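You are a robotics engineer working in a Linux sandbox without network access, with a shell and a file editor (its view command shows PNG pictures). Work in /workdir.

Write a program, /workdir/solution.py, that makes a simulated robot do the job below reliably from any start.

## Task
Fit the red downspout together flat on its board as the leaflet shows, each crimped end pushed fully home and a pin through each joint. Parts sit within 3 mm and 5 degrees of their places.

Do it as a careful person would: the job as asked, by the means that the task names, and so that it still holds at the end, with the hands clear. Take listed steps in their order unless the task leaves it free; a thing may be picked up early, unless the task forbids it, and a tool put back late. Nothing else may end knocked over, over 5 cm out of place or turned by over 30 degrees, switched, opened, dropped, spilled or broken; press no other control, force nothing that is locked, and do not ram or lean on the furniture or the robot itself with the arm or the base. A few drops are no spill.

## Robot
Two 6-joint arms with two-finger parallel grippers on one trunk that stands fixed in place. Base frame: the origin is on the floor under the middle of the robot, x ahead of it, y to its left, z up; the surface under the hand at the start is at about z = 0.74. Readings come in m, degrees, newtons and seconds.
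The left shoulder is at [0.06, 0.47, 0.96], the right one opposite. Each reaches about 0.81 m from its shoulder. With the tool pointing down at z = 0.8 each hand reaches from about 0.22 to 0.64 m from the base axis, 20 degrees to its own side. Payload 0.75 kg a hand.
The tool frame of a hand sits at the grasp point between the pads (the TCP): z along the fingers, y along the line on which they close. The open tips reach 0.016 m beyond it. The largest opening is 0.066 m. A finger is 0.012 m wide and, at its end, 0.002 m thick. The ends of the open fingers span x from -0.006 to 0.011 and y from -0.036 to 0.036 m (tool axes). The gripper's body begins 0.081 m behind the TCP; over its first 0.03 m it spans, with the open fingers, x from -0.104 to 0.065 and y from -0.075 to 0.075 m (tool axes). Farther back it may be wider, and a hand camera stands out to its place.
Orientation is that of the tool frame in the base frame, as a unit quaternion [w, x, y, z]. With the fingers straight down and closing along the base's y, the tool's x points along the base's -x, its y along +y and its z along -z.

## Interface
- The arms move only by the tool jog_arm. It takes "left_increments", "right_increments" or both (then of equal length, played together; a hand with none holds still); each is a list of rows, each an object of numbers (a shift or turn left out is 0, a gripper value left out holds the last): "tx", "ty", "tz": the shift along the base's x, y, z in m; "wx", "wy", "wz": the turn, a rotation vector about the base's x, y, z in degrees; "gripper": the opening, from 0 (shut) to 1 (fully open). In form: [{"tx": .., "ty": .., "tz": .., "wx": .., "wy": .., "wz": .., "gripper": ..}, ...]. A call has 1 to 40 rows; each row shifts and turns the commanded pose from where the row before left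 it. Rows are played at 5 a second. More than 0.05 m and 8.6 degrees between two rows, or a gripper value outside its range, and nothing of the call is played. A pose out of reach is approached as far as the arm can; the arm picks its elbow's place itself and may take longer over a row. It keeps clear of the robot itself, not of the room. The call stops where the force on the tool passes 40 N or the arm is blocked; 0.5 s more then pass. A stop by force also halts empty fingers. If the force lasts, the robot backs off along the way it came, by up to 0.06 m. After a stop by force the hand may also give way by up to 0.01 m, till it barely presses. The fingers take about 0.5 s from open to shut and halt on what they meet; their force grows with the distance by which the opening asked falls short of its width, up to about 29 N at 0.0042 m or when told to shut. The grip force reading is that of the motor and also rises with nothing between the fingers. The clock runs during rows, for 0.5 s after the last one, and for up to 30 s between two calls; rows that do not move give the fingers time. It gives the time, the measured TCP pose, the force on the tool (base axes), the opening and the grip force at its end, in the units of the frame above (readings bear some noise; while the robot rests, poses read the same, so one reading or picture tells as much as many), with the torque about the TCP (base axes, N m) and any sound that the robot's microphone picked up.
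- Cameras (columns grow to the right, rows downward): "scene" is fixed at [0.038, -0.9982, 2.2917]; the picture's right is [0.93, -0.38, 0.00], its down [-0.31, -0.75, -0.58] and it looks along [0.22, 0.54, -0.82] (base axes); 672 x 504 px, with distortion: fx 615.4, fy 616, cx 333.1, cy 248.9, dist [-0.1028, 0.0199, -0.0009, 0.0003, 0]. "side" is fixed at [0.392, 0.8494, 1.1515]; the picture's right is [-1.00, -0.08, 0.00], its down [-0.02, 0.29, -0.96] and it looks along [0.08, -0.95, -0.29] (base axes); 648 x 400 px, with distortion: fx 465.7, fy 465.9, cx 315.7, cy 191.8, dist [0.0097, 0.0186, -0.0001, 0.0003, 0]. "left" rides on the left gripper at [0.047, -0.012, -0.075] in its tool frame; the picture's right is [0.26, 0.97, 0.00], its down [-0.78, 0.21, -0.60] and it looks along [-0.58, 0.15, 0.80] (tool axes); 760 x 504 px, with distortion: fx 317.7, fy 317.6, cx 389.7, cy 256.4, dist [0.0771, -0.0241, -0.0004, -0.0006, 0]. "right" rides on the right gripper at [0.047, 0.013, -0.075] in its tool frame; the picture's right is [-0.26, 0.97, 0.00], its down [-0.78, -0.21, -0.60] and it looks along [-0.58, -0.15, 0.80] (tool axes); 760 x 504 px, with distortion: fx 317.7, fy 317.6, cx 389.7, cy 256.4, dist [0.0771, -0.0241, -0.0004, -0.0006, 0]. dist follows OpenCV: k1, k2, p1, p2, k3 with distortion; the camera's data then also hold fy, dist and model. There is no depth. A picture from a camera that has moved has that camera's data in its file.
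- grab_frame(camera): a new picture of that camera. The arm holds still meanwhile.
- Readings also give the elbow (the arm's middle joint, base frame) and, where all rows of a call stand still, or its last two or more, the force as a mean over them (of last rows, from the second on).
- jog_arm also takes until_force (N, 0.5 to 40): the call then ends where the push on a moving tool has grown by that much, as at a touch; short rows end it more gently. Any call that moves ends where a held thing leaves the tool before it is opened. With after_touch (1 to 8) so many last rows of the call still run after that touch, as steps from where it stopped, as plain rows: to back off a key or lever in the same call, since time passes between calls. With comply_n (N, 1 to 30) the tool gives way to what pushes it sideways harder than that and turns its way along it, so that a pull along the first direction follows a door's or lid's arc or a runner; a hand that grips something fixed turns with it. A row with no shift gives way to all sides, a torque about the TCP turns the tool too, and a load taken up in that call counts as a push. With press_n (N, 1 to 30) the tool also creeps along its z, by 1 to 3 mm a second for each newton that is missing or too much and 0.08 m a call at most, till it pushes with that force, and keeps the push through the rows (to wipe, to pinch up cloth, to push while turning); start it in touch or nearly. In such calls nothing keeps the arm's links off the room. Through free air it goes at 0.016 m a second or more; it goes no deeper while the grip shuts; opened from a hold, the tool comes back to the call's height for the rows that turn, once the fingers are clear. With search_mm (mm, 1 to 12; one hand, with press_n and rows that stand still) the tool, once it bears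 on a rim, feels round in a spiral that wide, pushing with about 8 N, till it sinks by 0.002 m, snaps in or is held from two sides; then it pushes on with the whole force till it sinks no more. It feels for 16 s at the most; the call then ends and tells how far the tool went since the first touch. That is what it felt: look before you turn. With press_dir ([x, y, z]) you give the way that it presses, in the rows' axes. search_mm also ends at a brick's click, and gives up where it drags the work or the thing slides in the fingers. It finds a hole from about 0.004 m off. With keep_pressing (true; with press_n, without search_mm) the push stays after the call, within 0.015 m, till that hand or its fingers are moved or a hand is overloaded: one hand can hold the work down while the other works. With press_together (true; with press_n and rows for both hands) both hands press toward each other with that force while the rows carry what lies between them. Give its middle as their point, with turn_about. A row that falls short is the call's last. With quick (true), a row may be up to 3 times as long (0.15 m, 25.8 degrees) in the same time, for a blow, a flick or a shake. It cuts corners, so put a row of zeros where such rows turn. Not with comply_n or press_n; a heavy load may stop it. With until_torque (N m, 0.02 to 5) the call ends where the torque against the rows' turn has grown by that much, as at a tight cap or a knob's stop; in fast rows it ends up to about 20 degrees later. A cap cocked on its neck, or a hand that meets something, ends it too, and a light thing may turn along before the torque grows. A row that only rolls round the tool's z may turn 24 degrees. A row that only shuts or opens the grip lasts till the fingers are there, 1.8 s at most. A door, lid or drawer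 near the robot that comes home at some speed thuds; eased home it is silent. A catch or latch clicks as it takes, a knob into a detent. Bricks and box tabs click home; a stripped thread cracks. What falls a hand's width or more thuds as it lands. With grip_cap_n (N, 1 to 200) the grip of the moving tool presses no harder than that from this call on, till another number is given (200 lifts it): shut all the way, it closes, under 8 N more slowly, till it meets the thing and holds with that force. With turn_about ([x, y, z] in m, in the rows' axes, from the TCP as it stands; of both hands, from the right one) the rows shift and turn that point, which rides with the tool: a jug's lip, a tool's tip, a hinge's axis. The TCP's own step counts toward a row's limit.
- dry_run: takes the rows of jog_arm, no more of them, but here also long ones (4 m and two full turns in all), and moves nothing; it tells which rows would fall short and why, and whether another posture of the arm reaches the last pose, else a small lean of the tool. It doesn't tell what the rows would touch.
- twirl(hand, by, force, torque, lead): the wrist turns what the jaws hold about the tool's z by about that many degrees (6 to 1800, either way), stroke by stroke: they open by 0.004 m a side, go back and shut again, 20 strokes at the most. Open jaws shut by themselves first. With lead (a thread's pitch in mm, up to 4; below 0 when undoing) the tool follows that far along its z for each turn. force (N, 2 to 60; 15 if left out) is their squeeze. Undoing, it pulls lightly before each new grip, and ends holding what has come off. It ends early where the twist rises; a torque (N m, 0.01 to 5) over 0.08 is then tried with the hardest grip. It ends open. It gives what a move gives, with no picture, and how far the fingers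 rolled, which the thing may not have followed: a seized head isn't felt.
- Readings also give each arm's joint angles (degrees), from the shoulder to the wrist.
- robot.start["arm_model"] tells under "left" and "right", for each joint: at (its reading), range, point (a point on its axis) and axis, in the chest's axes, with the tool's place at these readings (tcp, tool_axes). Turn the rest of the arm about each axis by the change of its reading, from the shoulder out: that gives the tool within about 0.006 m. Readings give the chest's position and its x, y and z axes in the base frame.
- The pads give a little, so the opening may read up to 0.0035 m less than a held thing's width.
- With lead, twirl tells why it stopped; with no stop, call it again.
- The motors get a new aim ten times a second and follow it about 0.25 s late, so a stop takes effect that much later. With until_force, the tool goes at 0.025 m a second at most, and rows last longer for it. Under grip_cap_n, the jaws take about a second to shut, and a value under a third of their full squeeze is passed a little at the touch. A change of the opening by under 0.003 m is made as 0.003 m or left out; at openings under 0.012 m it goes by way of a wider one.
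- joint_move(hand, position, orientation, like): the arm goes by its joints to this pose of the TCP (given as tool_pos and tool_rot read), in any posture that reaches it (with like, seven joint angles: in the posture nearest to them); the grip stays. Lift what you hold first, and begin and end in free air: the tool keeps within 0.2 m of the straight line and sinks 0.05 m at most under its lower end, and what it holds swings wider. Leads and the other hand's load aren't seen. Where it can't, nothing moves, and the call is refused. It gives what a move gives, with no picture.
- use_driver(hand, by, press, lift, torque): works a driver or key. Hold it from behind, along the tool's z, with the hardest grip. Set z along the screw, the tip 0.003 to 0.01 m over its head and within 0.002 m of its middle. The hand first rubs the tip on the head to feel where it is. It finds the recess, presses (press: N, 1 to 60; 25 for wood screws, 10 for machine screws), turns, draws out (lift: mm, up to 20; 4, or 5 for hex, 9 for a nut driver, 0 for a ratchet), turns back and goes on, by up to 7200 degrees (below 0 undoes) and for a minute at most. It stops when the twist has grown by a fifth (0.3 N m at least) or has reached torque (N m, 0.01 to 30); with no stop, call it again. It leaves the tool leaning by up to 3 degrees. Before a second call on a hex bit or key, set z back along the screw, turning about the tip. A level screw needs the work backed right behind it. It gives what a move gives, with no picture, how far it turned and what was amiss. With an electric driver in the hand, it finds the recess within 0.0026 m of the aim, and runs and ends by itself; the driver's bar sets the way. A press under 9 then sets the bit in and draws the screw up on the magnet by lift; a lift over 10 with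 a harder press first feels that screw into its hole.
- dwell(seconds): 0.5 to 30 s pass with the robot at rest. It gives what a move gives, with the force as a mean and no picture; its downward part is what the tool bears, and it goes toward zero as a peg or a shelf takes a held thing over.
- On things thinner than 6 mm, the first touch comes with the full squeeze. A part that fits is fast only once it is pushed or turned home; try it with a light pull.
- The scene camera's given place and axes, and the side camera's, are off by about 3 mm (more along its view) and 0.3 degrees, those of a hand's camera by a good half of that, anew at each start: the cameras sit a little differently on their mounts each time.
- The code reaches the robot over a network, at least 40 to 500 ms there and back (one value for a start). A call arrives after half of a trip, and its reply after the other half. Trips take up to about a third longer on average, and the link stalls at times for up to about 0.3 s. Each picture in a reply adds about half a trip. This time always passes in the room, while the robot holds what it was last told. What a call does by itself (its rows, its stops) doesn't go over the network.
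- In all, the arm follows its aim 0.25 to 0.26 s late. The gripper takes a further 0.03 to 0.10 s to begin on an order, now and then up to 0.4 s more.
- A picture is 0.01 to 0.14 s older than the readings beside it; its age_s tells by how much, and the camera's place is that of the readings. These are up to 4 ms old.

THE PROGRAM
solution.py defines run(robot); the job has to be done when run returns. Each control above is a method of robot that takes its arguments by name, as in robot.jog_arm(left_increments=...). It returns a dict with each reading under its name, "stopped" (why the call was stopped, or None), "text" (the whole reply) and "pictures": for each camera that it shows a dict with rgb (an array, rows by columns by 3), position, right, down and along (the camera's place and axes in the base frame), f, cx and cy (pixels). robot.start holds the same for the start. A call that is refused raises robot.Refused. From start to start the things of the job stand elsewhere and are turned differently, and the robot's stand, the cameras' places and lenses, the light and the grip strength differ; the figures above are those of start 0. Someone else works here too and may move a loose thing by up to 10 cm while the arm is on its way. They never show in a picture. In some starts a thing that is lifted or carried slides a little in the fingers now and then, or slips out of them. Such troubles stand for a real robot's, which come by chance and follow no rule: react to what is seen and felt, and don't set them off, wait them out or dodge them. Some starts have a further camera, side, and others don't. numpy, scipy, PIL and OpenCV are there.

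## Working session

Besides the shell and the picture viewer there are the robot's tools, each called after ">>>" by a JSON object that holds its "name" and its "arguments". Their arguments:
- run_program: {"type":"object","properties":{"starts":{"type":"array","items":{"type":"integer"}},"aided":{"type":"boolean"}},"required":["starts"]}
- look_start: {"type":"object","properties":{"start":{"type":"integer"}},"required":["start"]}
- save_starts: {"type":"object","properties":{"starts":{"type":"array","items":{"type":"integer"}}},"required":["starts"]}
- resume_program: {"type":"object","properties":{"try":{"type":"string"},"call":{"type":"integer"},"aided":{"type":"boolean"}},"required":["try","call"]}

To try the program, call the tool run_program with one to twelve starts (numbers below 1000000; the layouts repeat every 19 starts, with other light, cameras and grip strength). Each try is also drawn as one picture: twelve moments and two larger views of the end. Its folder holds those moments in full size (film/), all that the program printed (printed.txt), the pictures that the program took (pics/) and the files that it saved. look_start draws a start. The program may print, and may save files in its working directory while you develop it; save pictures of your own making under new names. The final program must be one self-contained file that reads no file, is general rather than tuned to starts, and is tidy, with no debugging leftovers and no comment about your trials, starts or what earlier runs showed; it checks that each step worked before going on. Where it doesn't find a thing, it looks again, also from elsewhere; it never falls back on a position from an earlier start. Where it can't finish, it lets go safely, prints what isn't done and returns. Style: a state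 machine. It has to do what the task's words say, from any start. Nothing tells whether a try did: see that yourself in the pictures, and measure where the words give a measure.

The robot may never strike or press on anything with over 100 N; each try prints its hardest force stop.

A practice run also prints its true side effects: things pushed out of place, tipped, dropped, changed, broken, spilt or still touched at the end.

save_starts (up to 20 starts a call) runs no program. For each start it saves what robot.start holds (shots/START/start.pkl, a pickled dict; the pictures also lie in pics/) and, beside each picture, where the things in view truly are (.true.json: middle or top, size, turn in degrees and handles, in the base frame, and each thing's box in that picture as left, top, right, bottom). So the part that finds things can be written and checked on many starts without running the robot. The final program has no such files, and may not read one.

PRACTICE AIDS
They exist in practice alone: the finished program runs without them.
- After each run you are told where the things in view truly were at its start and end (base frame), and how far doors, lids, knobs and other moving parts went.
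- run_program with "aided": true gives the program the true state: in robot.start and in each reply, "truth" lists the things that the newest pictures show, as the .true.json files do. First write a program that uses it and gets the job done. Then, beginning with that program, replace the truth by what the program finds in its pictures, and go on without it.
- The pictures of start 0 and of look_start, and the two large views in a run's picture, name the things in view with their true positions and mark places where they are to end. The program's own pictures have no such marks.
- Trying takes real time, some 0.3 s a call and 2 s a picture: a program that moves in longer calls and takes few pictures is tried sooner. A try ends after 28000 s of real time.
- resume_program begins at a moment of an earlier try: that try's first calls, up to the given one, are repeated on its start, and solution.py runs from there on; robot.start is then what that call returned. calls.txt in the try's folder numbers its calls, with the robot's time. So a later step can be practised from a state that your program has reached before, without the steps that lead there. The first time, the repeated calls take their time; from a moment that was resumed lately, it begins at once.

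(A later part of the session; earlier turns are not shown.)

```bash
cd /workdir && cat src/c_view.py src/d_hand.py
```

```text
# ---------------------------------------------------------------- pictures and calibration

BOARD_Z = 0.752                       # heights are counted so that the board's top lies here
AREA = np.array([[0.2, -0.64], [0.76, 0.64]])


def grid(area, step, z):
    x, y = np.meshgrid(np.arange(area[0][0], area[1][0], step), np.arange(area[0][1], area[1][1], step), indexing='ij')
    return np.stack([x, y, np.full_like(x, z)], -1)


def blur(image, sigma):
    return cv2.GaussianBlur(image, (0, 0), sigma)


def erode(mask, size):
    return cv2.erode(mask.astype(np.uint8), np.ones((size, size), np.uint8), borderValue=0) > 0


class View:
    """A picture from a hand's camera, with the camera's true pose."""

    def __init__(self, arm, picture):
        self.arm, self.rgb = arm, picture['rgb']
        self.lens = np.array([[picture['f'], 0, picture['cx']], [0, picture.get('fy', picture['f']), picture['cy']], [0, 0, 1]])
        self.dist = np.array(picture.get('dist', np.zeros(5)), float)
        axes = Rotation.from_matrix(np.array([picture[k] for k in ('right', 'down', 'along')]).T).as_matrix()
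        r = axes @ arm.mount[1].T
        self.q = arm.read_joints((picture['position'] - r @ arm.mount[0], r))
        self.place, self.axes = arm.camera_pose(self.q)
        smooth = np.log(blur(self.rgb.astype(np.float32), 1.0) + 2)
        self.redness, self.yellowness = smooth[..., 0] - smooth[..., 1], smooth[..., 1] - smooth[..., 2]
        self.wood = ((self.redness > 0.03) & (self.redness < np.minimum(0.42, 0.95 * self.yellowness))
                     & (self.yellowness > 0.18) & (smooth[..., 1] > np.log(45)))
        if self.wood.sum() > 8000:
            arm.tint = np.median(self.redness[self.wood]), np.median(self.yellowness[self.wood]), np.median(smooth[self.wood, 0])
        self.redness -= arm.tint[0]
        self.yellowness -= arm.tint[1]
        light = smooth[..., 0] - arm.tint[2]
        self.wood &= (self.redness < 0.2) & (self.yellowness > -0.12)
        self.red = (self.redness - self.yellowness > 0.35) & (self.redness > 0.1) & (light > -1.6)
        self.open = ~self.red & (light > -0.6)
        self.glare = self.open & (blur(self.red.astype(np.float32), 4) > 0.3) & ~self.wood
        self.orange = (self.redness > 0.16) & (self.yellowness > 0.11) & (light > -1.3)
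        self.lit = ~self.red & (light > -1.1)
        self.edge = None

    def project(self, points):
        """Pixels of points; those behind or far beside the camera land outside the picture."""
        c = (points - self.place) @ self.axes
        depth = np.maximum(c[..., 2], 1e-4)
        x, y = c[..., 0] / depth, c[..., 1] / depth
        r2 = np.minimum(x * x + y * y, 2.6)
        k1, k2, p1, p2, k3 = self.dist
        f = 1 + r2 * (k1 + r2 * (k2 + r2 * k3))
        u = x * f + 2 * p1 * x * y + p2 * (r2 + 2 * x * x)
        v = y * f + 2 * p2 * x * y + p1 * (r2 + 2 * y * y)
        return np.stack([self.lens[0, 0] * u + self.lens[0, 2], self.lens[1, 1] * v + self.lens[1, 2]], -1)

    def sample(self, image, points, outside=0.0):
        uv = np.clip(self.project(points), -1e4, 1e4).astype(np.float32)
        flat = uv.reshape(-1, uv.shape[-2], 2)
        out = cv2.remap(np.asarray(image, np.float32), flat, None, cv2.INTER_LINEAR, borderValue=(outside,) * 4)
        return out.reshape(uv.shape[:-1] + image.shape[2:])

    def outline(self):
        """Rays along which red meets the board: origins, runs for a unit of height, and a pixel's angle."""
        if self.edge is None:
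            red = blur(self.red.astype(np.float32), 1.5)
            v, u = np.nonzero(self.red & ~erode(self.red, 3))
            out = -np.stack([g[v, u] for g in np.gradient(red)[::-1]], 1)
            steep = np.linalg.norm(out, axis=1)
            out, uv = out / (steep[:, None] + 1e-9), np.c_[u, v].astype(float)

            def beside(image, by):
                return cv2.remap(np.asarray(image, np.float32), (uv + out * by).astype(np.float32)[None, :32000], None, cv2.INTER_LINEAR)[0]

            keep = np.flatnonzero((steep[:32000] > 0.15) & (beside(self.wood, 3) > 0.5) & (beside(self.wood, 5) > 0.5)) if len(uv) else []
            rays = cv2.undistortPoints(np.r_[[[0, 0]], (uv + 1.14 * out)[keep]][:, None], self.lens, self.dist)[1:, 0]
            rays = np.c_[rays, np.ones(len(rays))] @ self.axes.T
            rays = rays[rays[:, 2] < -0.3 * np.linalg.norm(rays, axis=1)]
            self.edge = self.place + 0 * rays, rays / rays[:, 2:], np.full(len(rays), 1 / self.lens[0, 0])
        return self.edge

    def grain(self):
        """Marks in the board's wood grain: places, descriptions, rays and how sharply each is fixed."""
        step = 0.001
        points = grid(AREA, step, BOARD_Z)
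        footprint = ((points - self.place)**2).sum(-1) / (self.place[2] - BOARD_Z) / self.lens[0, 0]
        seen = ((self.sample(erode(self.wood, 5), points) > 0.99) & (footprint < 0.003)).astype(np.float32)
        shade = self.sample(np.log(self.rgb.astype(np.float32).sum(2) + 3), points)

        def mean(image, sigma):
            return blur(image * seen, sigma) / (blur(seen, sigma) + 1e-6)

        band = mean(shade, 1) - mean(shade, 6)
        band = np.clip(band / np.sqrt(mean(band * band, 14) + 0.004**2), -2.5, 2.5) * seen
        image = (128 + 50 * band).astype(np.uint8)
        sift = cv2.SIFT_create(contrastThreshold=0.03, edgeThreshold=30)
        found = {k.pt: k for k in sift.detect(image, erode(seen, 9).astype(np.uint8)) if k.size < 20}
        marks = [cv2.KeyPoint(*k.pt, k.size, 0, k.response, k.octave) for k in found.values()]
        if len(marks) < 20:
            return None
        marks, looks = sift.compute(image, marks)
        cell = np.array([k.pt[::-1] for k in marks])
        places = np.c_[AREA[0] + (cell - 0.25) * step, np.full(len(cell), BOARD_Z)]
        gx, gy = np.gradient(blur(band, 1))
        i, j = cell.round().astype(int).T
        tensor = np.stack([blur(g, 3)[i, j] for g in (gx * gx, gx * gy, gx * gy, gy * gy)], -1).reshape(-1, 2, 2)
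        tensor = tensor / np.trace(tensor, axis1=1, axis2=2)[:, None, None] + 0.04 * np.eye(2)
        spread = np.array([0.0002 + 0.00004 * k.size for k in marks]) + 0.1 * footprint[i, j]
        return places, looks, (places - self.place) @ self.axes, tensor / spread[:, None, None]**2


def match_grain(views, reach):
    """Pairs of marks that show the same spot of the board: views, rays and weight of each."""
    grains = [(i, g) for i, g in enumerate(v.grain() for v in views) if g is not None]
    pairs = []
    for n, (i, a) in enumerate(grains):
        for j, b in grains[:n]:
            cost = (a[1]**2).sum(1)[:, None] + (b[1]**2).sum(1) - 2 * a[1] @ b[1].T
            gap = np.hypot(a[0][:, None, 0] - b[0][:, 0], a[0][:, None, 1] - b[0][:, 1])
            cost[gap > max(reach, 0.04)] = 1e9
            rows, best = np.arange(len(cost)), cost.argmin(1)
            two = np.partition(cost, 1, axis=1)
            good = (two[:, 0] < 0.6 * two[:, 1]) & (two[:, 0] < 9e4) & (cost.argmin(0)[best] == rows) & (gap[rows, best] < reach)
            if good.sum() >= 12:
                pairs.append((i, j, a[2][good], b[2][best[good]], (a[3][good] + b[3][best[good]]) / 4))
    return pairs


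def board_hits(view, rays):
    """Where rays meet the board, and how that changes with a shift and turn of the camera."""
    r = rays @ view.axes.T
    d = r * ((BOARD_Z - view.place[2]) / r[:, 2])[:, None]
    g = np.zeros((len(r), 2, 3))
    g[:, 0, 0] = g[:, 1, 1] = 1
    g[:, :, 2] = -r[:, :2] / r[:, 2:]
    return (view.place + d)[:, :2], np.concatenate([g, np.radians(np.cross(d[:, None], g))], 2)


def adjust(arms, views, pairs, scales):
    """Fits the arms' errors so that all views agree on the grain. Returns each view's agreeing marks."""
    size, count = len(ERROR_SPREAD), len(views)
    spread = np.r_[np.tile(ERROR_SPREAD, len(arms)), np.tile([0.0002] * 3 + [0.03] * 3, count)]
    x = np.r_[np.concatenate([a.errors for a in arms]), np.zeros(6 * count)]
    for scale in scales:
        chain = np.zeros((6 * count, len(x)))
        for i, view in enumerate(views):
            first, own = size * arms.index(view.arm), size * len(arms) + 6 * i
            p, r = view.arm.camera_pose(view.q)
            for k, nudge in enumerate(np.diag(ERROR_SPREAD * 0.01)):
                p2, r2 = view.arm.camera_pose(view.q, view.arm.errors + nudge)
                chain[6 * i:6 * i + 6, first + k] = np.r_[p2 - p, to_turn(r2 @ r.T)] / nudge[k]
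            chain[6 * i:6 * i + 6, own:own + 6] = np.eye(6)
            view.place, view.axes = p + x[own:own + 3], to_matrix(x[own + 3:own + 6]) @ r
        normal, pull, agree = np.zeros((6 * count, 6 * count)), np.zeros(6 * count), np.zeros((count, count))
        for i, j, rays_i, rays_j, weight in pairs:
            (a, da), (b, db) = board_hits(views[i], rays_i), board_hits(views[j], rays_j)
            miss = np.einsum('ni,nij,nj->n', a - b, weight, a - b)
            slope = np.concatenate([da, -db], 2)
            weighed = weight @ slope / ((1 + miss / scale**2)**2 * scale**2)[:, None, None]
            at = np.r_[6 * i:6 * i + 6, 6 * j:6 * j + 6]
            normal[np.ix_(at, at)] += np.einsum('nia,nib->ab', weighed, slope)
            pull[at] += np.einsum('nia,ni->a', weighed, b - a)
            agree[i, j] = agree[j, i] = (miss < 4).sum()
        information = chain.T @ normal @ chain + np.diag(spread**-2)
        x += np.linalg.solve(information, chain.T @ pull - x / spread**2)
        for k, arm in enumerate(arms):
            arm.errors = x[size * k:size * k + size].copy()
    return agree


def calibrate(arms, views):
    adjust(arms, views, match_grain(views, 0.12), np.geomspace(100, 2, 30))
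    return adjust(arms, views, match_grain(views, 0.004), [4, 3] + [2] * 6)


# ---------------------------------------------------------------- moving the hands

FULL_OPENING = 0.066
ROW_KEYS = ('tx', 'ty', 'tz', 'wx', 'wy', 'wz')
NO_PUSH = np.zeros(6)


class Trouble(Exception):
    """A step did not work out."""


class Hand(Arm):
    """An arm with its servo: the soft joints are led through their friction and the rest is learnt as a bias."""

    def __init__(self, side, robot):
        super().__init__(side)
        self.robot = robot
        self.note(robot.start)
        self.command = self.read_pose(self.q)
        self.goal, self.bias, self.way = self.q, np.zeros(6), np.zeros(6)
        self.opening = FULL_OPENING

    def note(self, reply):
        q = np.array(reply[self.side + '_joint angles'], float)[[0, 1, 3, 4, 5, 6]]
        q[[0, 3, 5]] *= -self.sign
        finer = self.read_joints((np.array(reply[self.side + '_tool_pos']), self.read_pose(q)[1]))
        self.q = finer if np.abs(finer - q).max() < 0.5 else q
        self.width = reply[self.side + '_width']

    @property
    def pose(self):
        return self.true_pose(self.q)

    def aim(self, q, push):
        """The command under which the arm comes to q; push is the share of each joint's friction to overcome."""
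        load = 1.0 + 10.0 * norm((self.read_pose(np.r_[q[:4], 0, 0])[0] - self.shoulder)[:2])
        friction = np.array([0.23, 0.09 * load, 0.5, 0.13, 0.1, 0.33])
        p, r = self.read_pose(q + friction * push - [0, 0.15 * load, 0.5, 0, 0, 0])
        return p + self.bias[:3], r @ to_matrix(self.bias[3:])

    def play(self, rows):
        for first in range(0, len(rows), 40):
            reply = self.robot.jog_arm(**{self.side + '_increments': rows[first:first + 40]})
            self.note(reply)
            if reply['stopped'] or 'is now the measured one' in reply['text']:
                self.goal, self.command = self.q, self.aim(self.q, NO_PUSH)
                raise Trouble(f'the {self.side} hand was stopped: {reply["stopped"]}')

    def follow(self, path, pushes=None):
        """Moves along a path of joint angles, one set a row; at its end the joints are left in the middle of their play."""
        if pushes is None:
            pushes = np.tanh(np.diff([self.goal, *path], axis=0) / 0.05)
            self.way = pushes[-1]
        aims = [self.aim(q, push) for q, push in zip(path, pushes)]
        rows = []
        for aim in aims + aims[-1:] * 2 + [self.aim(path[-1], NO_PUSH)]:
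            shift, turn = aim[0] - self.command[0], to_turn(aim[1] @ self.command[1].T)
            count = 1 + int(max(norm(shift) / 0.049, norm(turn) / 8.5))
            rows += [dict(zip(ROW_KEYS, map(float, np.r_[shift, turn] / count)))] * count
            self.command = aim
        self.goal = path[-1]
        self.play(rows)

    def line(self, poses, speed):
        """Moves the tool along straight lines through true poses."""
        stops, last = [], self.true_pose(self.goal)
        for pose in poses:
            far = max(norm(pose[0] - last[0]), norm(to_turn(pose[1] @ last[1].T)) * 0.002)
            count = 1 + int(far / speed * 5)
            stops += [blend(last, pose, (k + 1) / count) for k in range(count)]
            last = pose
        path = self.joints(tuple(map(np.array, zip(*stops))))
        if self.leeway(path).min() < -2:
            raise Trouble(f'the {self.side} hand cannot follow a straight line there')
        self.follow(path)

    def shift(self, by, speed):
        p, r = self.true_pose(self.goal)
        self.line([(p + by, r)], speed)

    def swing(self, stops):
        """Moves through free air by the joints, from one set of angles to the next."""
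        path = []
        for a, b in zip([self.goal, *stops], stops):
            far = max(norm(self.read_pose(b)[0] - self.read_pose(a)[0]) / 0.04, np.abs(b - a).max() / 7)
            ease = np.linspace(0, 1, 3 + int(far * 1.3))[1:]
            path += [a + (b - a) * t for t in ease - np.sin(2 * np.pi * ease) / 14]
        self.follow(path)
        self.learn(0.6)

    def miss(self):
        """By how much the tool misses its goal: a shift, and a turn in its own axes."""
        goal, now = self.read_pose(self.goal), self.read_pose(self.q)
        return np.r_[goal[0] - now[0], to_turn(now[1].T @ goal[1])]

    def learn(self, gain):
        self.bias += gain * self.miss()

    def settle(self, within, tries=3):
        """Corrects the hand in free air until it stands at its goal."""
        for _ in range(tries):
            if norm(self.miss()[:3]) < within and norm(self.miss()[3:]) < 1:
                return
            self.learn(0.8)
            way = np.tanh((self.goal - self.q) / 0.05)
            self.follow([self.goal], [np.where(way * self.way > 0, way, 0.7 * way)])

    def trim(self, point, target, within, tries=6):
        """Swings the tool about the wrist until its point stands over the target; the stiffer joints stay at rest."""
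        for _ in range(tries):
            p, r = self.pose
            miss = (target - p - r @ point)[:2]
            if norm(miss) < within:
                return
            p, r = self.true_pose(self.goal)
            wrist = p - r[:, 2] * WRIST_TO_TCP
            lever = p + r @ point - wrist
            turn = to_matrix(0.6 * np.degrees(np.cross(lever, np.r_[miss, -lever[:2] @ miss / lever[2]]) / (lever @ lever)))
            q = self.joints((wrist + turn @ (p - wrist), turn @ r))
            self.follow([q], [0.5 * np.tanh((q - self.goal) / 0.05)])

    def relax(self):
        """Takes the strain out of the joints where the hand stands."""
        self.follow([self.q], [NO_PUSH])

    def grip(self, opening):
        self.opening = opening
        self.play([{'gripper': float(min(1.0, opening / FULL_OPENING))}, {}])

    def look(self):
        return View(self, self.robot.grab_frame(camera=self.side)['pictures'][self.side])

    def own_pose(self, x, y, z, yaw, lean, roll):
        """A pose given for the left hand, mirrored for the right one."""
        return np.array([x, y * self.sign, z]), attitude(yaw * self.sign, lean, roll * self.sign)
```

```bash
cd /workdir && cat src/e_kit.py src/f_find.py
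```

```text
# ---------------------------------------------------------------- the kit
# What lies flat has a place: x, y and yaw. A part's place is that of its mouth, looking down the pipe.

BOARD_HALF = np.array([0.18, 0.45])
RACK_PLACE, RACK_HALF, RACK_HEIGHT = np.array([-0.1442, -0.0544, 0.0]), np.array([0.015, 0.106]), 0.018
HALF_WIDTH, HALF_HEIGHT, CORNER = 0.0285, 0.04, 0.012       # the pipes' section
TOP_Z = BOARD_Z + 2 * HALF_HEIGHT
CRIMP, CRIMP_STEP, CRIMP_TAPER = 0.028, 0.0011, 0.0026
BEND_START, BEND_RADIUS, BEND_ANGLE = 0.035, 0.062, 75.0
BEND_END = BEND_START + np.radians(BEND_ANGLE) * BEND_RADIUS
HOLE_INSET, HOLE_RADIUS, HOLE_Z = 0.015, 0.00275, TOP_Z - 0.0015
PIN_RADIUS, PIN_BODY, PIN_SHANK, PIN_BUTTON = 0.0065, 0.022, 0.015, 0.005
PIN_Z = BOARD_Z + PIN_RADIUS


def to_world(place, points):
    """Points, or places, given relative to a place; heights are kept."""
    return np.asarray(points, float) @ rot_z(place[2]).T + [place[0], place[1], 0]


def to_local(place, points):
    return (np.asarray(points, float) - [place[0], place[1], 0]) @ rot_z(place[2])


def compose(a, b):
    return to_world(a, b) + [0, 0, a[2]]


def relative(a, b):
    """Place b as seen from place a."""
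    return np.r_[to_local(a, b)[:2], wrap(b[2] - a[2])]


def invert(a):
    return relative(a, np.zeros(3))


def box_distance(a, b):
    """Signed distance to a corner, from the signed distances to its two faces."""
    return np.hypot(np.maximum(a, 0), np.maximum(b, 0)) + np.minimum(np.maximum(a, b), 0)


class Thing:
    """Something that lies on the board. A grasp is a pose of the tool relative to its place."""

    def at(self, place):
        twin = copy.copy(self)
        twin.place = place
        return twin


class Part(Thing):
    """A pipe or an elbow: length runs from the mouth to the crimp's shoulder, bend is 1 to the left."""

    hover, skim = 0.06, 0.045           # how far over its grasp the open hand looks at it, and just clears it

    def __init__(self, name, length, bend=0):
        self.name, self.length, self.bend = name, length, bend
        self.place, self.pinned = None, False
        self.reach = (length + CRIMP) / 2 + HALF_WIDTH
        self.middle = np.r_[self.points([0], 0).mean(0)[:2], 0]
        self.hull = np.concatenate([self.points([-0.016, 0.016], BOARD_Z), self.points([-HALF_WIDTH, 0, HALF_WIDTH], BOARD_Z + CORNER)])

    def station(self, s):
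        """Place of the middle line at s from the mouth."""
        if not self.bend or s < BEND_START:
            return np.array([s, 0.0, 0.0])
        a = min((s - BEND_START) / BEND_RADIUS, np.radians(BEND_ANGLE))
        arc = [BEND_START + BEND_RADIUS * np.sin(a), self.bend * BEND_RADIUS * (1 - np.cos(a)), self.bend * np.degrees(a)]
        return compose(arc, [max(0.0, s - BEND_END), 0, 0])

    def distance(self, points, place=None):
        """Signed distance of points from the part's hull."""
        p = to_local(self.place if place is None else place, points)
        s, n = p[..., 0], p[..., 1]
        if self.bend:
            x, y = s - BEND_START, BEND_RADIUS - n * self.bend
            a = np.arctan2(x, y)
            a = np.clip(np.where(a < -2.5, np.pi, a), 0, np.radians(BEND_ANGLE))
            s = BEND_START + BEND_RADIUS * a + x * np.cos(a) - y * np.sin(a)
            n = BEND_RADIUS - x * np.sin(a) - y * np.cos(a)
        beyond = s - self.length
        slim = CORNER + CRIMP_STEP * np.clip(beyond / 0.002, 0, 1) + CRIMP_TAPER * np.clip(beyond / CRIMP, 0, 1)
        height = np.abs(p[..., 2] - BOARD_Z - HALF_HEIGHT)
        section = box_distance(np.abs(n) - HALF_WIDTH + slim, height - HALF_HEIGHT + slim) - CORNER
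        return box_distance(section, np.maximum(-s, beyond - CRIMP))

    def points(self, offsets, z, step=0.012, inset=0.0):
        """Points in the part's own axes on lines along it."""
        end = self.length + CRIMP - inset
        stations = [self.station(s) for s in np.linspace(inset, end, 2 + int(end / step))]
        return np.concatenate([to_world(st, [[0, n, z] for n in offsets]) for st in stations])

    def hole(self, place=None):
        return to_world(self.place if place is None else place, [HOLE_INSET, 0, HOLE_Z])

    def pin_distance(self, points):
        """Distance of points from a pin that stands in the hole."""
        off = points - self.hole()
        return box_distance(norm(off[..., :2]) - PIN_RADIUS, np.abs(off[..., 2] - 0.015) - 0.015)


class Pin(Thing):
    """A lying pin. Its place is the middle of its body, looking towards the tip."""

    name, pinned = 'pin', False
    hover, skim = 0.04, 0.015
    reach, middle = PIN_BODY / 2 + PIN_SHANK, np.zeros(3)
    hull = np.array([[x, y, BOARD_Z] for x in (-0.011, 0, 0.011) for y in (-PIN_RADIUS, PIN_RADIUS)]
                    + [[x, 0, PIN_Z] for x in (-0.016, 0.018, 0.026)])

    def __init__(self, place):
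        self.place = place

    def distance(self, points, place=None):
        p = to_local(self.place if place is None else place, points)
        x, r = p[..., 0], np.hypot(p[..., 1], p[..., 2] - PIN_Z)
        metal = box_distance(np.maximum(-x - PIN_BUTTON, x - PIN_SHANK) - PIN_BODY / 2, r - 0.0025)
        return np.minimum(box_distance(np.abs(x) - PIN_BODY / 2, r - PIN_RADIUS), metal)


def make_kit():
    """The parts in the way that water runs through them."""
    elbow = BEND_END + 0.0222
    return [Part('top elbow', elbow, 1), Part('short pipe', 0.07), Part('second elbow', elbow, -1),
            Part('long pipe', 0.17), Part('bottom elbow', elbow, -1), Part('medium pipe', 0.11)]


# ---------------------------------------------------------------- finding things

def sweep(evidence, step, stamp, reach, yaws):
    """Lays a stamp (a function of points) on each cell at each yaw. Returns each cell's best score and yaw."""
    side = int(reach / step)
    points = grid([[-side * step] * 2, [(side + 0.5) * step] * 2], step, BOARD_Z + HALF_HEIGHT)
    best, turn = np.full(evidence.shape, -np.inf), np.zeros(evidence.shape)
    for yaw in yaws:
        score = cv2.filter2D(evidence.astype(np.float32), -1, stamp(points @ rot_z(yaw)).astype(np.float32),
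                             borderType=cv2.BORDER_CONSTANT)
        turn[score > best] = yaw
        best = np.maximum(best, score)
    return best, turn


def peaks(score, turn, points, least, apart, most):
    """The best scores of a sweep, and their places."""
    found, score = [], score.copy()
    while len(found) < most and score.max() > least:
        cell = np.unravel_index(score.argmax(), score.shape)
        found.append((score[cell], np.r_[points[cell][:2], turn[cell]]))
        score[np.linalg.norm(points - points[cell], axis=-1) < apart] = -np.inf
    return found


def soft(inside, step):
    return np.clip(inside / step + 0.5, 0, 1)


def find_board(views):
    step = 0.004
    points = grid(AREA, step, BOARD_Z)
    wood = sum(v.sample(v.wood, points) for v in views)
    other = sum(v.sample(v.open & ~v.wood, points) for v in views)
    evidence = (wood - other) / (wood + other + 0.5)
    swept = sweep(evidence * step**2, step, lambda p: soft((BOARD_HALF - np.abs(p[..., :2])).min(-1), step), 0.5, np.arange(-12, 12.1, 0.5))
    found = peaks(*swept, points, 1.5 * BOARD_HALF.prod(), 1, 1)
    return found[0][1] if found else None


def on_board(board, points):
    """How far points lie inside the board's edge."""
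    return (BOARD_HALF - np.abs(to_local(board, points)[..., :2])).min(-1)


def grazing(part, place, origins, slopes):
    """How far rays pass by a part; slopes are their runs for a unit of height."""
    heights = np.linspace(BOARD_Z, TOP_Z, 21) + np.zeros((len(origins), 1))
    for _ in range(2):
        d = part.distance(origins[:, None] + (heights - origins[:, 2:])[..., None] * slopes[:, None], place)
        heights = np.take_along_axis(heights, d.argmin(1)[:, None], 1) + np.linspace(-0.003, 0.003, 7)
    return d.min(1)


def find_hole(view, part, place):
    """Where a view shows the hole at a part's mouth, and how sharply, or None."""
    step, middle = 0.0004, part.hole(place)
    sight = view.place - middle
    pixel = np.linalg.norm(sight) / view.lens[0, 0]
    if sight[2] < 0.5 * np.linalg.norm(sight) or pixel > 0.0012:
        return None
    points = to_world(place, grid([[-0.01, -0.008], [0.0101, 0.0081]], step, HOLE_Z) + [HOLE_INSET, 0, 0])
    if view.sample(view.red, points).mean() < 0.4 or view.sample(np.ones(view.red.shape), points).min() < 1:
        return None
    patch = view.sample(view.rgb, points)
    ribs = np.median(patch, axis=0)
    dark = 1 - patch[..., 0] / (ribs[..., 0] + 1)
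    wood = (patch[..., 1] - patch[..., 2] - ribs[..., 1] + ribs[..., 2]) / (ribs[..., 0] + 1) * 3
    odd = np.clip(np.maximum(dark, wood) / 0.5, 0, 1)
    radius = np.hypot(*np.mgrid[-13:14, -13:14]) * step
    disc, ring = radius < HOLE_RADIUS, (radius > HOLE_RADIUS + 0.001) & (radius < 0.0053)
    score = cv2.filter2D(odd, -1, disc / disc.sum() - ring / ring.sum(), borderType=cv2.BORDER_REPLICATE)[10:-10, 9:-9]
    if score.max() < 0.45:
        return None
    spot = points[10:-10, 9:-9].reshape(-1, 3)[score.argmax()]
    weight = np.clip(odd - 0.3, 0, 0.4) * (np.linalg.norm(points - spot, axis=-1) < HOLE_RADIUS + 0.0015)
    spread = 0.0002 + 0.3 * pixel * (sight @ sight) / sight[2]**2
    return np.tensordot(weight, points, 2) / weight.sum(), spread


def fit_part(part, place, views, others, reach):
    """Fits a part to the red outlines and to its hole, from a place that is off by up to reach.

    Returns the place, the count of outline rays that it explains less those that it blocks, and the holes seen."""
    origins, slopes, pixels = (np.concatenate(a) for a in zip(*(v.outline() for v in views)))
    middle = to_world(place, np.r_[part.station(part.length / 2)[:2], BOARD_Z + HALF_HEIGHT])
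    passing = origins + (middle[2] - origins[:, 2:]) * slopes - middle
    keep = np.flatnonzero(np.linalg.norm(np.cross(passing, slopes), axis=1) < 0.14 * np.linalg.norm(slopes, axis=1))
    keep = keep[grazing(part, place, origins[keep], slopes[keep]) < reach * 1.5 + 0.005]
    for other in others:
        keep = keep[np.abs(grazing(other, other.place, origins[keep], slopes[keep])) > 0.002]
    every = 1 + len(keep) // 400
    origins, slopes, pixels = origins[keep[::every]], slopes[keep[::every]], pixels[keep[::every]]
    blurred = 0.0003 + 0.7 * pixels * np.linalg.norm(origins - middle, axis=1)
    nudges, holes, prior = np.diag([0.0004, 0.0004, 0.3]), [], place
    trust = (0.0016 / reach)**2
    for stage, scale in enumerate(np.r_[np.geomspace(reach, 0.001, 6), 0.0005, 0.0005, 0.0005]):
        miss = grazing(part, place, origins, slopes)
        slope = np.stack([grazing(part, place + n, origins, slopes) - miss for n in nudges], 1)
        spread = np.maximum(blurred, scale)
        weight = (1 + (miss / spread / 2)**2)**-2
        weight *= min(1.0, 15 / (weight.sum() + 1e-9)) / spread**2
        normal = (slope.T * weight) @ slope + (trust + 0.002) * np.eye(3)
        pull = trust * (prior - place) / nudges.diagonal() - (slope.T * weight) @ miss
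        if stage == 6 and not part.pinned:
            holes = [h for h in (find_hole(v, part, place) for v in views) if h]
            if holes:
                spots = np.array([spot for spot, _ in holes] + [part.hole(place)] * (len(holes) < 3))
                agreed = spots[np.linalg.norm(spots[:, None] - spots, axis=2).sum(1).argmin()]
                holes = [h for h in holes if np.linalg.norm(h[0] - agreed) < 0.0015]
        for spot, spread in holes:
            slope = np.stack([part.hole(place + n) - part.hole(place) for n in nudges], 1)
            normal, pull = normal + slope.T @ slope / spread**2, pull + slope.T @ (spot - part.hole(place)) / spread**2
        place = place + nudges @ np.linalg.solve(normal, pull)
    miss = grazing(part, place, origins, slopes) / blurred
    return place, every * (np.exp(-miss**2 / 3).sum() - 2 * (miss < -3).sum()), len(holes)


def redness_on_top(part, place, views):
    """The share of a part's top that the views show red, and how many tops' worth of it they show."""
    points = to_world(place, part.points([-0.016, 0, 0.016], TOP_Z - 0.004, inset=0.005))[None]
    red = sum(v.sample(v.red, points).mean() for v in views)
    bare = sum(v.sample(v.open & ~v.glare, points).mean() for v in views)
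    return red / (red + bare + 1e-9), red + bare


def occupancy(views, board, known):
    """A map of the board: 1 where a part stands that is none of the known ones, -1 where nothing does."""
    points = grid(AREA, 0.004, TOP_Z - 0.004)
    red = sum(v.sample(v.red, points) for v in views)
    free = sum(np.max([v.sample(v.open & ~v.glare, points)] + [v.sample(v.wood, points - UP * z) for z in (0.03, 0.06)], 0)
               for v in views)
    taken = np.where(on_board(board, points) > -0.02, (red - 1.5 * free) / (red + 1.5 * free + 1), -0.5)
    for part in known:
        taken[part.distance(points - UP * HALF_HEIGHT) < 0.003] = -0.5
    return points, taken


def search_parts(missing, views, board, known):
    """Looks for parts all over the board; all their shapes compete for each red patch. Sets the places found."""
    points, taken = occupancy(views, board, known)
    rivals = []
    for part in {(p.length, p.bend): p for p in missing}.values():
        mouth = invert(part.station((part.length + CRIMP) / 2))

        def stamp(p):
            d = part.distance(p, mouth)
            return ((d < 0) - 0.3 * ((d > 0.008) & (d < 0.016))) / (d < 0).sum()

        for _, middle in peaks(*sweep(taken, 0.004, stamp, 0.125, np.arange(0, 360, 6)), points, 0.2, 0.08, 7):
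            for flip in (0,) if part.bend else (0, 180):
                place = fit_part(part, compose(middle + [0, 0, flip], mouth), views, known, 0.014)[0]
                place, merit, _ = fit_part(part, place, views, known, 0.005)
                if merit > 80 and redness_on_top(part, place, views)[0] > 0.7:
                    rivals.append((merit, part, place))
    placed = list(known)
    for _, shape, place in sorted(rivals, key=lambda r: -r[0]):
        core = to_world(place, shape.points([0], BOARD_Z + HALF_HEIGHT, inset=CRIMP + 0.005))
        alike = [p for p in missing if (p.length, p.bend) == (shape.length, shape.bend) and p not in placed]
        if alike and all(other.distance(core).min() > 0 for other in placed):
            alike[0].place = place
            placed.append(alike[0])


def pin_stamp(points):
    """What a lying pin adds to the board's yellowness: its body is orange, its shank and button are bright metal."""
    x, y = points[..., 0], np.abs(points[..., 1])
    body = soft(-box_distance(np.abs(x) - PIN_BODY / 2, y - PIN_RADIUS), 0.001)
    around = soft(-box_distance(np.abs(x) - PIN_BODY / 2 - 0.004, y - PIN_RADIUS - 0.005), 0.001) - body
    metal = soft(np.minimum(x + PIN_BODY / 2 + PIN_BUTTON, PIN_BODY / 2 + PIN_SHANK - 0.002 - x), 0.001) * soft(0.002 - y, 0.001)
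    return (body - 0.5 * around - 3 * metal * (1 - body)) / body.sum()


def hidden(view, spot, parts):
    """Whether a part, or a pin that stands in it, is between a camera and a spot on the board."""
    line = spot + np.outer(np.linspace(0, TOP_Z + 0.03 - spot[2], 30), (view.place - spot) / (view.place - spot)[2])
    return any(p.distance(line).min() < 0.002 or p.pinned and p.pin_distance(line).min() < 0.012 for p in parts)


def pin_evidence(views, points, parts):
    """The yellowness that the views show round a spot on the board, the nearer ones counting more."""
    total, weights = 0.0, np.full(points.shape[:2], 1e-6)
    middle = points.reshape(-1, 3).mean(0)
    for view in views:
        sight = view.place - middle
        weight = view.sample(view.lit, points) * (sight[2] / (sight @ sight) * 0.2)**3
        if weight.any() and not hidden(view, middle, parts):
            total, weights = total + weight * np.clip(view.sample(view.yellowness, points) / 0.3, -1, 1), weights + weight
    return total / (weights + 0.02 * weights.max())


def fit_pin(views, spot, reach, parts):
    """The merit and place of the pin that the views show within reach of a spot, or None."""
    patch = grid([spot[:2] - reach - 0.027, spot[:2] + reach + 0.027], 0.0006, PIN_Z)
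    near = norm(patch[..., :2] - spot[:2]) < reach
    score, turn = sweep(pin_evidence(views, patch, parts), 0.0006, pin_stamp, 0.026, np.arange(0, 360, 3))
    return next(iter(peaks(np.where(near, score, 0), turn, patch, 0.74, 1, 1)), None)


def find_pins(views, board, parts):
    """Places of the lying pins that the views show, the surest first."""
    points = grid(AREA, 0.002, PIN_Z)
    orange = sum(v.sample(v.orange, points) for v in views)
    share = blur(orange / (orange + sum(v.sample(v.wood & ~v.orange, points) for v in views) + 0.2), 2)
    share[on_board(board, points) < 0] = 0
    found = filter(None, (fit_pin(views, spot, 0.009, parts) for _, spot in peaks(share, share * 0, points, 0.3, 0.018, 14)))
    places = []
    for _, place in sorted(found, key=lambda pin: -pin[0]):
        if all(norm(place[:2] - other[:2]) > 0.012 for other in places):
            places.append(place)
    return places


def astray(view, pin, parts):
    """Whether a view shows wood where much of a pin's body should lie."""
    body = to_world(pin.place, [[[x, y, PIN_Z] for x in (-0.008, 0, 0.008) for y in (-0.004, 0, 0.004)]])
    sight = view.place - body[0, 4]
    if norm(sight) > 0.33 or sight[2] < 0.6 * norm(sight) or hidden(view, body[0, 4], parts):
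        return False
    return view.sample(view.wood & ~view.orange, body).mean() > 0.4 and view.sample(view.lit, body).min() > 0.9


def at_odds(view, board, parts):
    """Whether a view shows red on the board where no part is known, or wood where one is."""
    points = grid(AREA, 0.008, BOARD_Z).reshape(-1, 3)
    points = points[(on_board(board, points) > 0) & (norm(points - view.place) < 2 * (view.place[2] - BOARD_Z))]
    points = points[view.sample(erode(view.red, 5), points[None])[0] > 0.99] if len(points) else points
    slopes = (points - view.place) / (BOARD_Z - view.place[2])
    stray = np.min([grazing(part, part.place, points, slopes) for part in parts], 0) > 0.01
    tops = [to_world(part.place, part.points([-0.012, 0, 0.012], TOP_Z - 0.004, inset=0.01))[None] for part in parts]
    wood = erode(view.wood & ~view.orange, 5)
    return stray.sum() > 12 or any(view.sample(wood, top).mean() > 0.2 for top in tops)


def pin_height(view, part):
    """How much too high a view shows the pin in a part's hole: NaN if the hole is out of sight, infinite if it is empty."""
    heights = np.arange(-0.02, 0.05, 0.0005)
    line = (part.hole() + np.outer(heights + TOP_Z - HOLE_Z, UP))[None]
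    if view.sample(view.red | view.lit, line)[0, (heights > 0) & (heights < PIN_BODY)].mean() < 0.6:
        return np.nan
    body = heights[view.sample(view.orange, line)[0] > 0.5]
    return np.median(body) - PIN_BODY / 2 if len(body) > PIN_BODY / 0.0005 * 0.7 else np.inf
```

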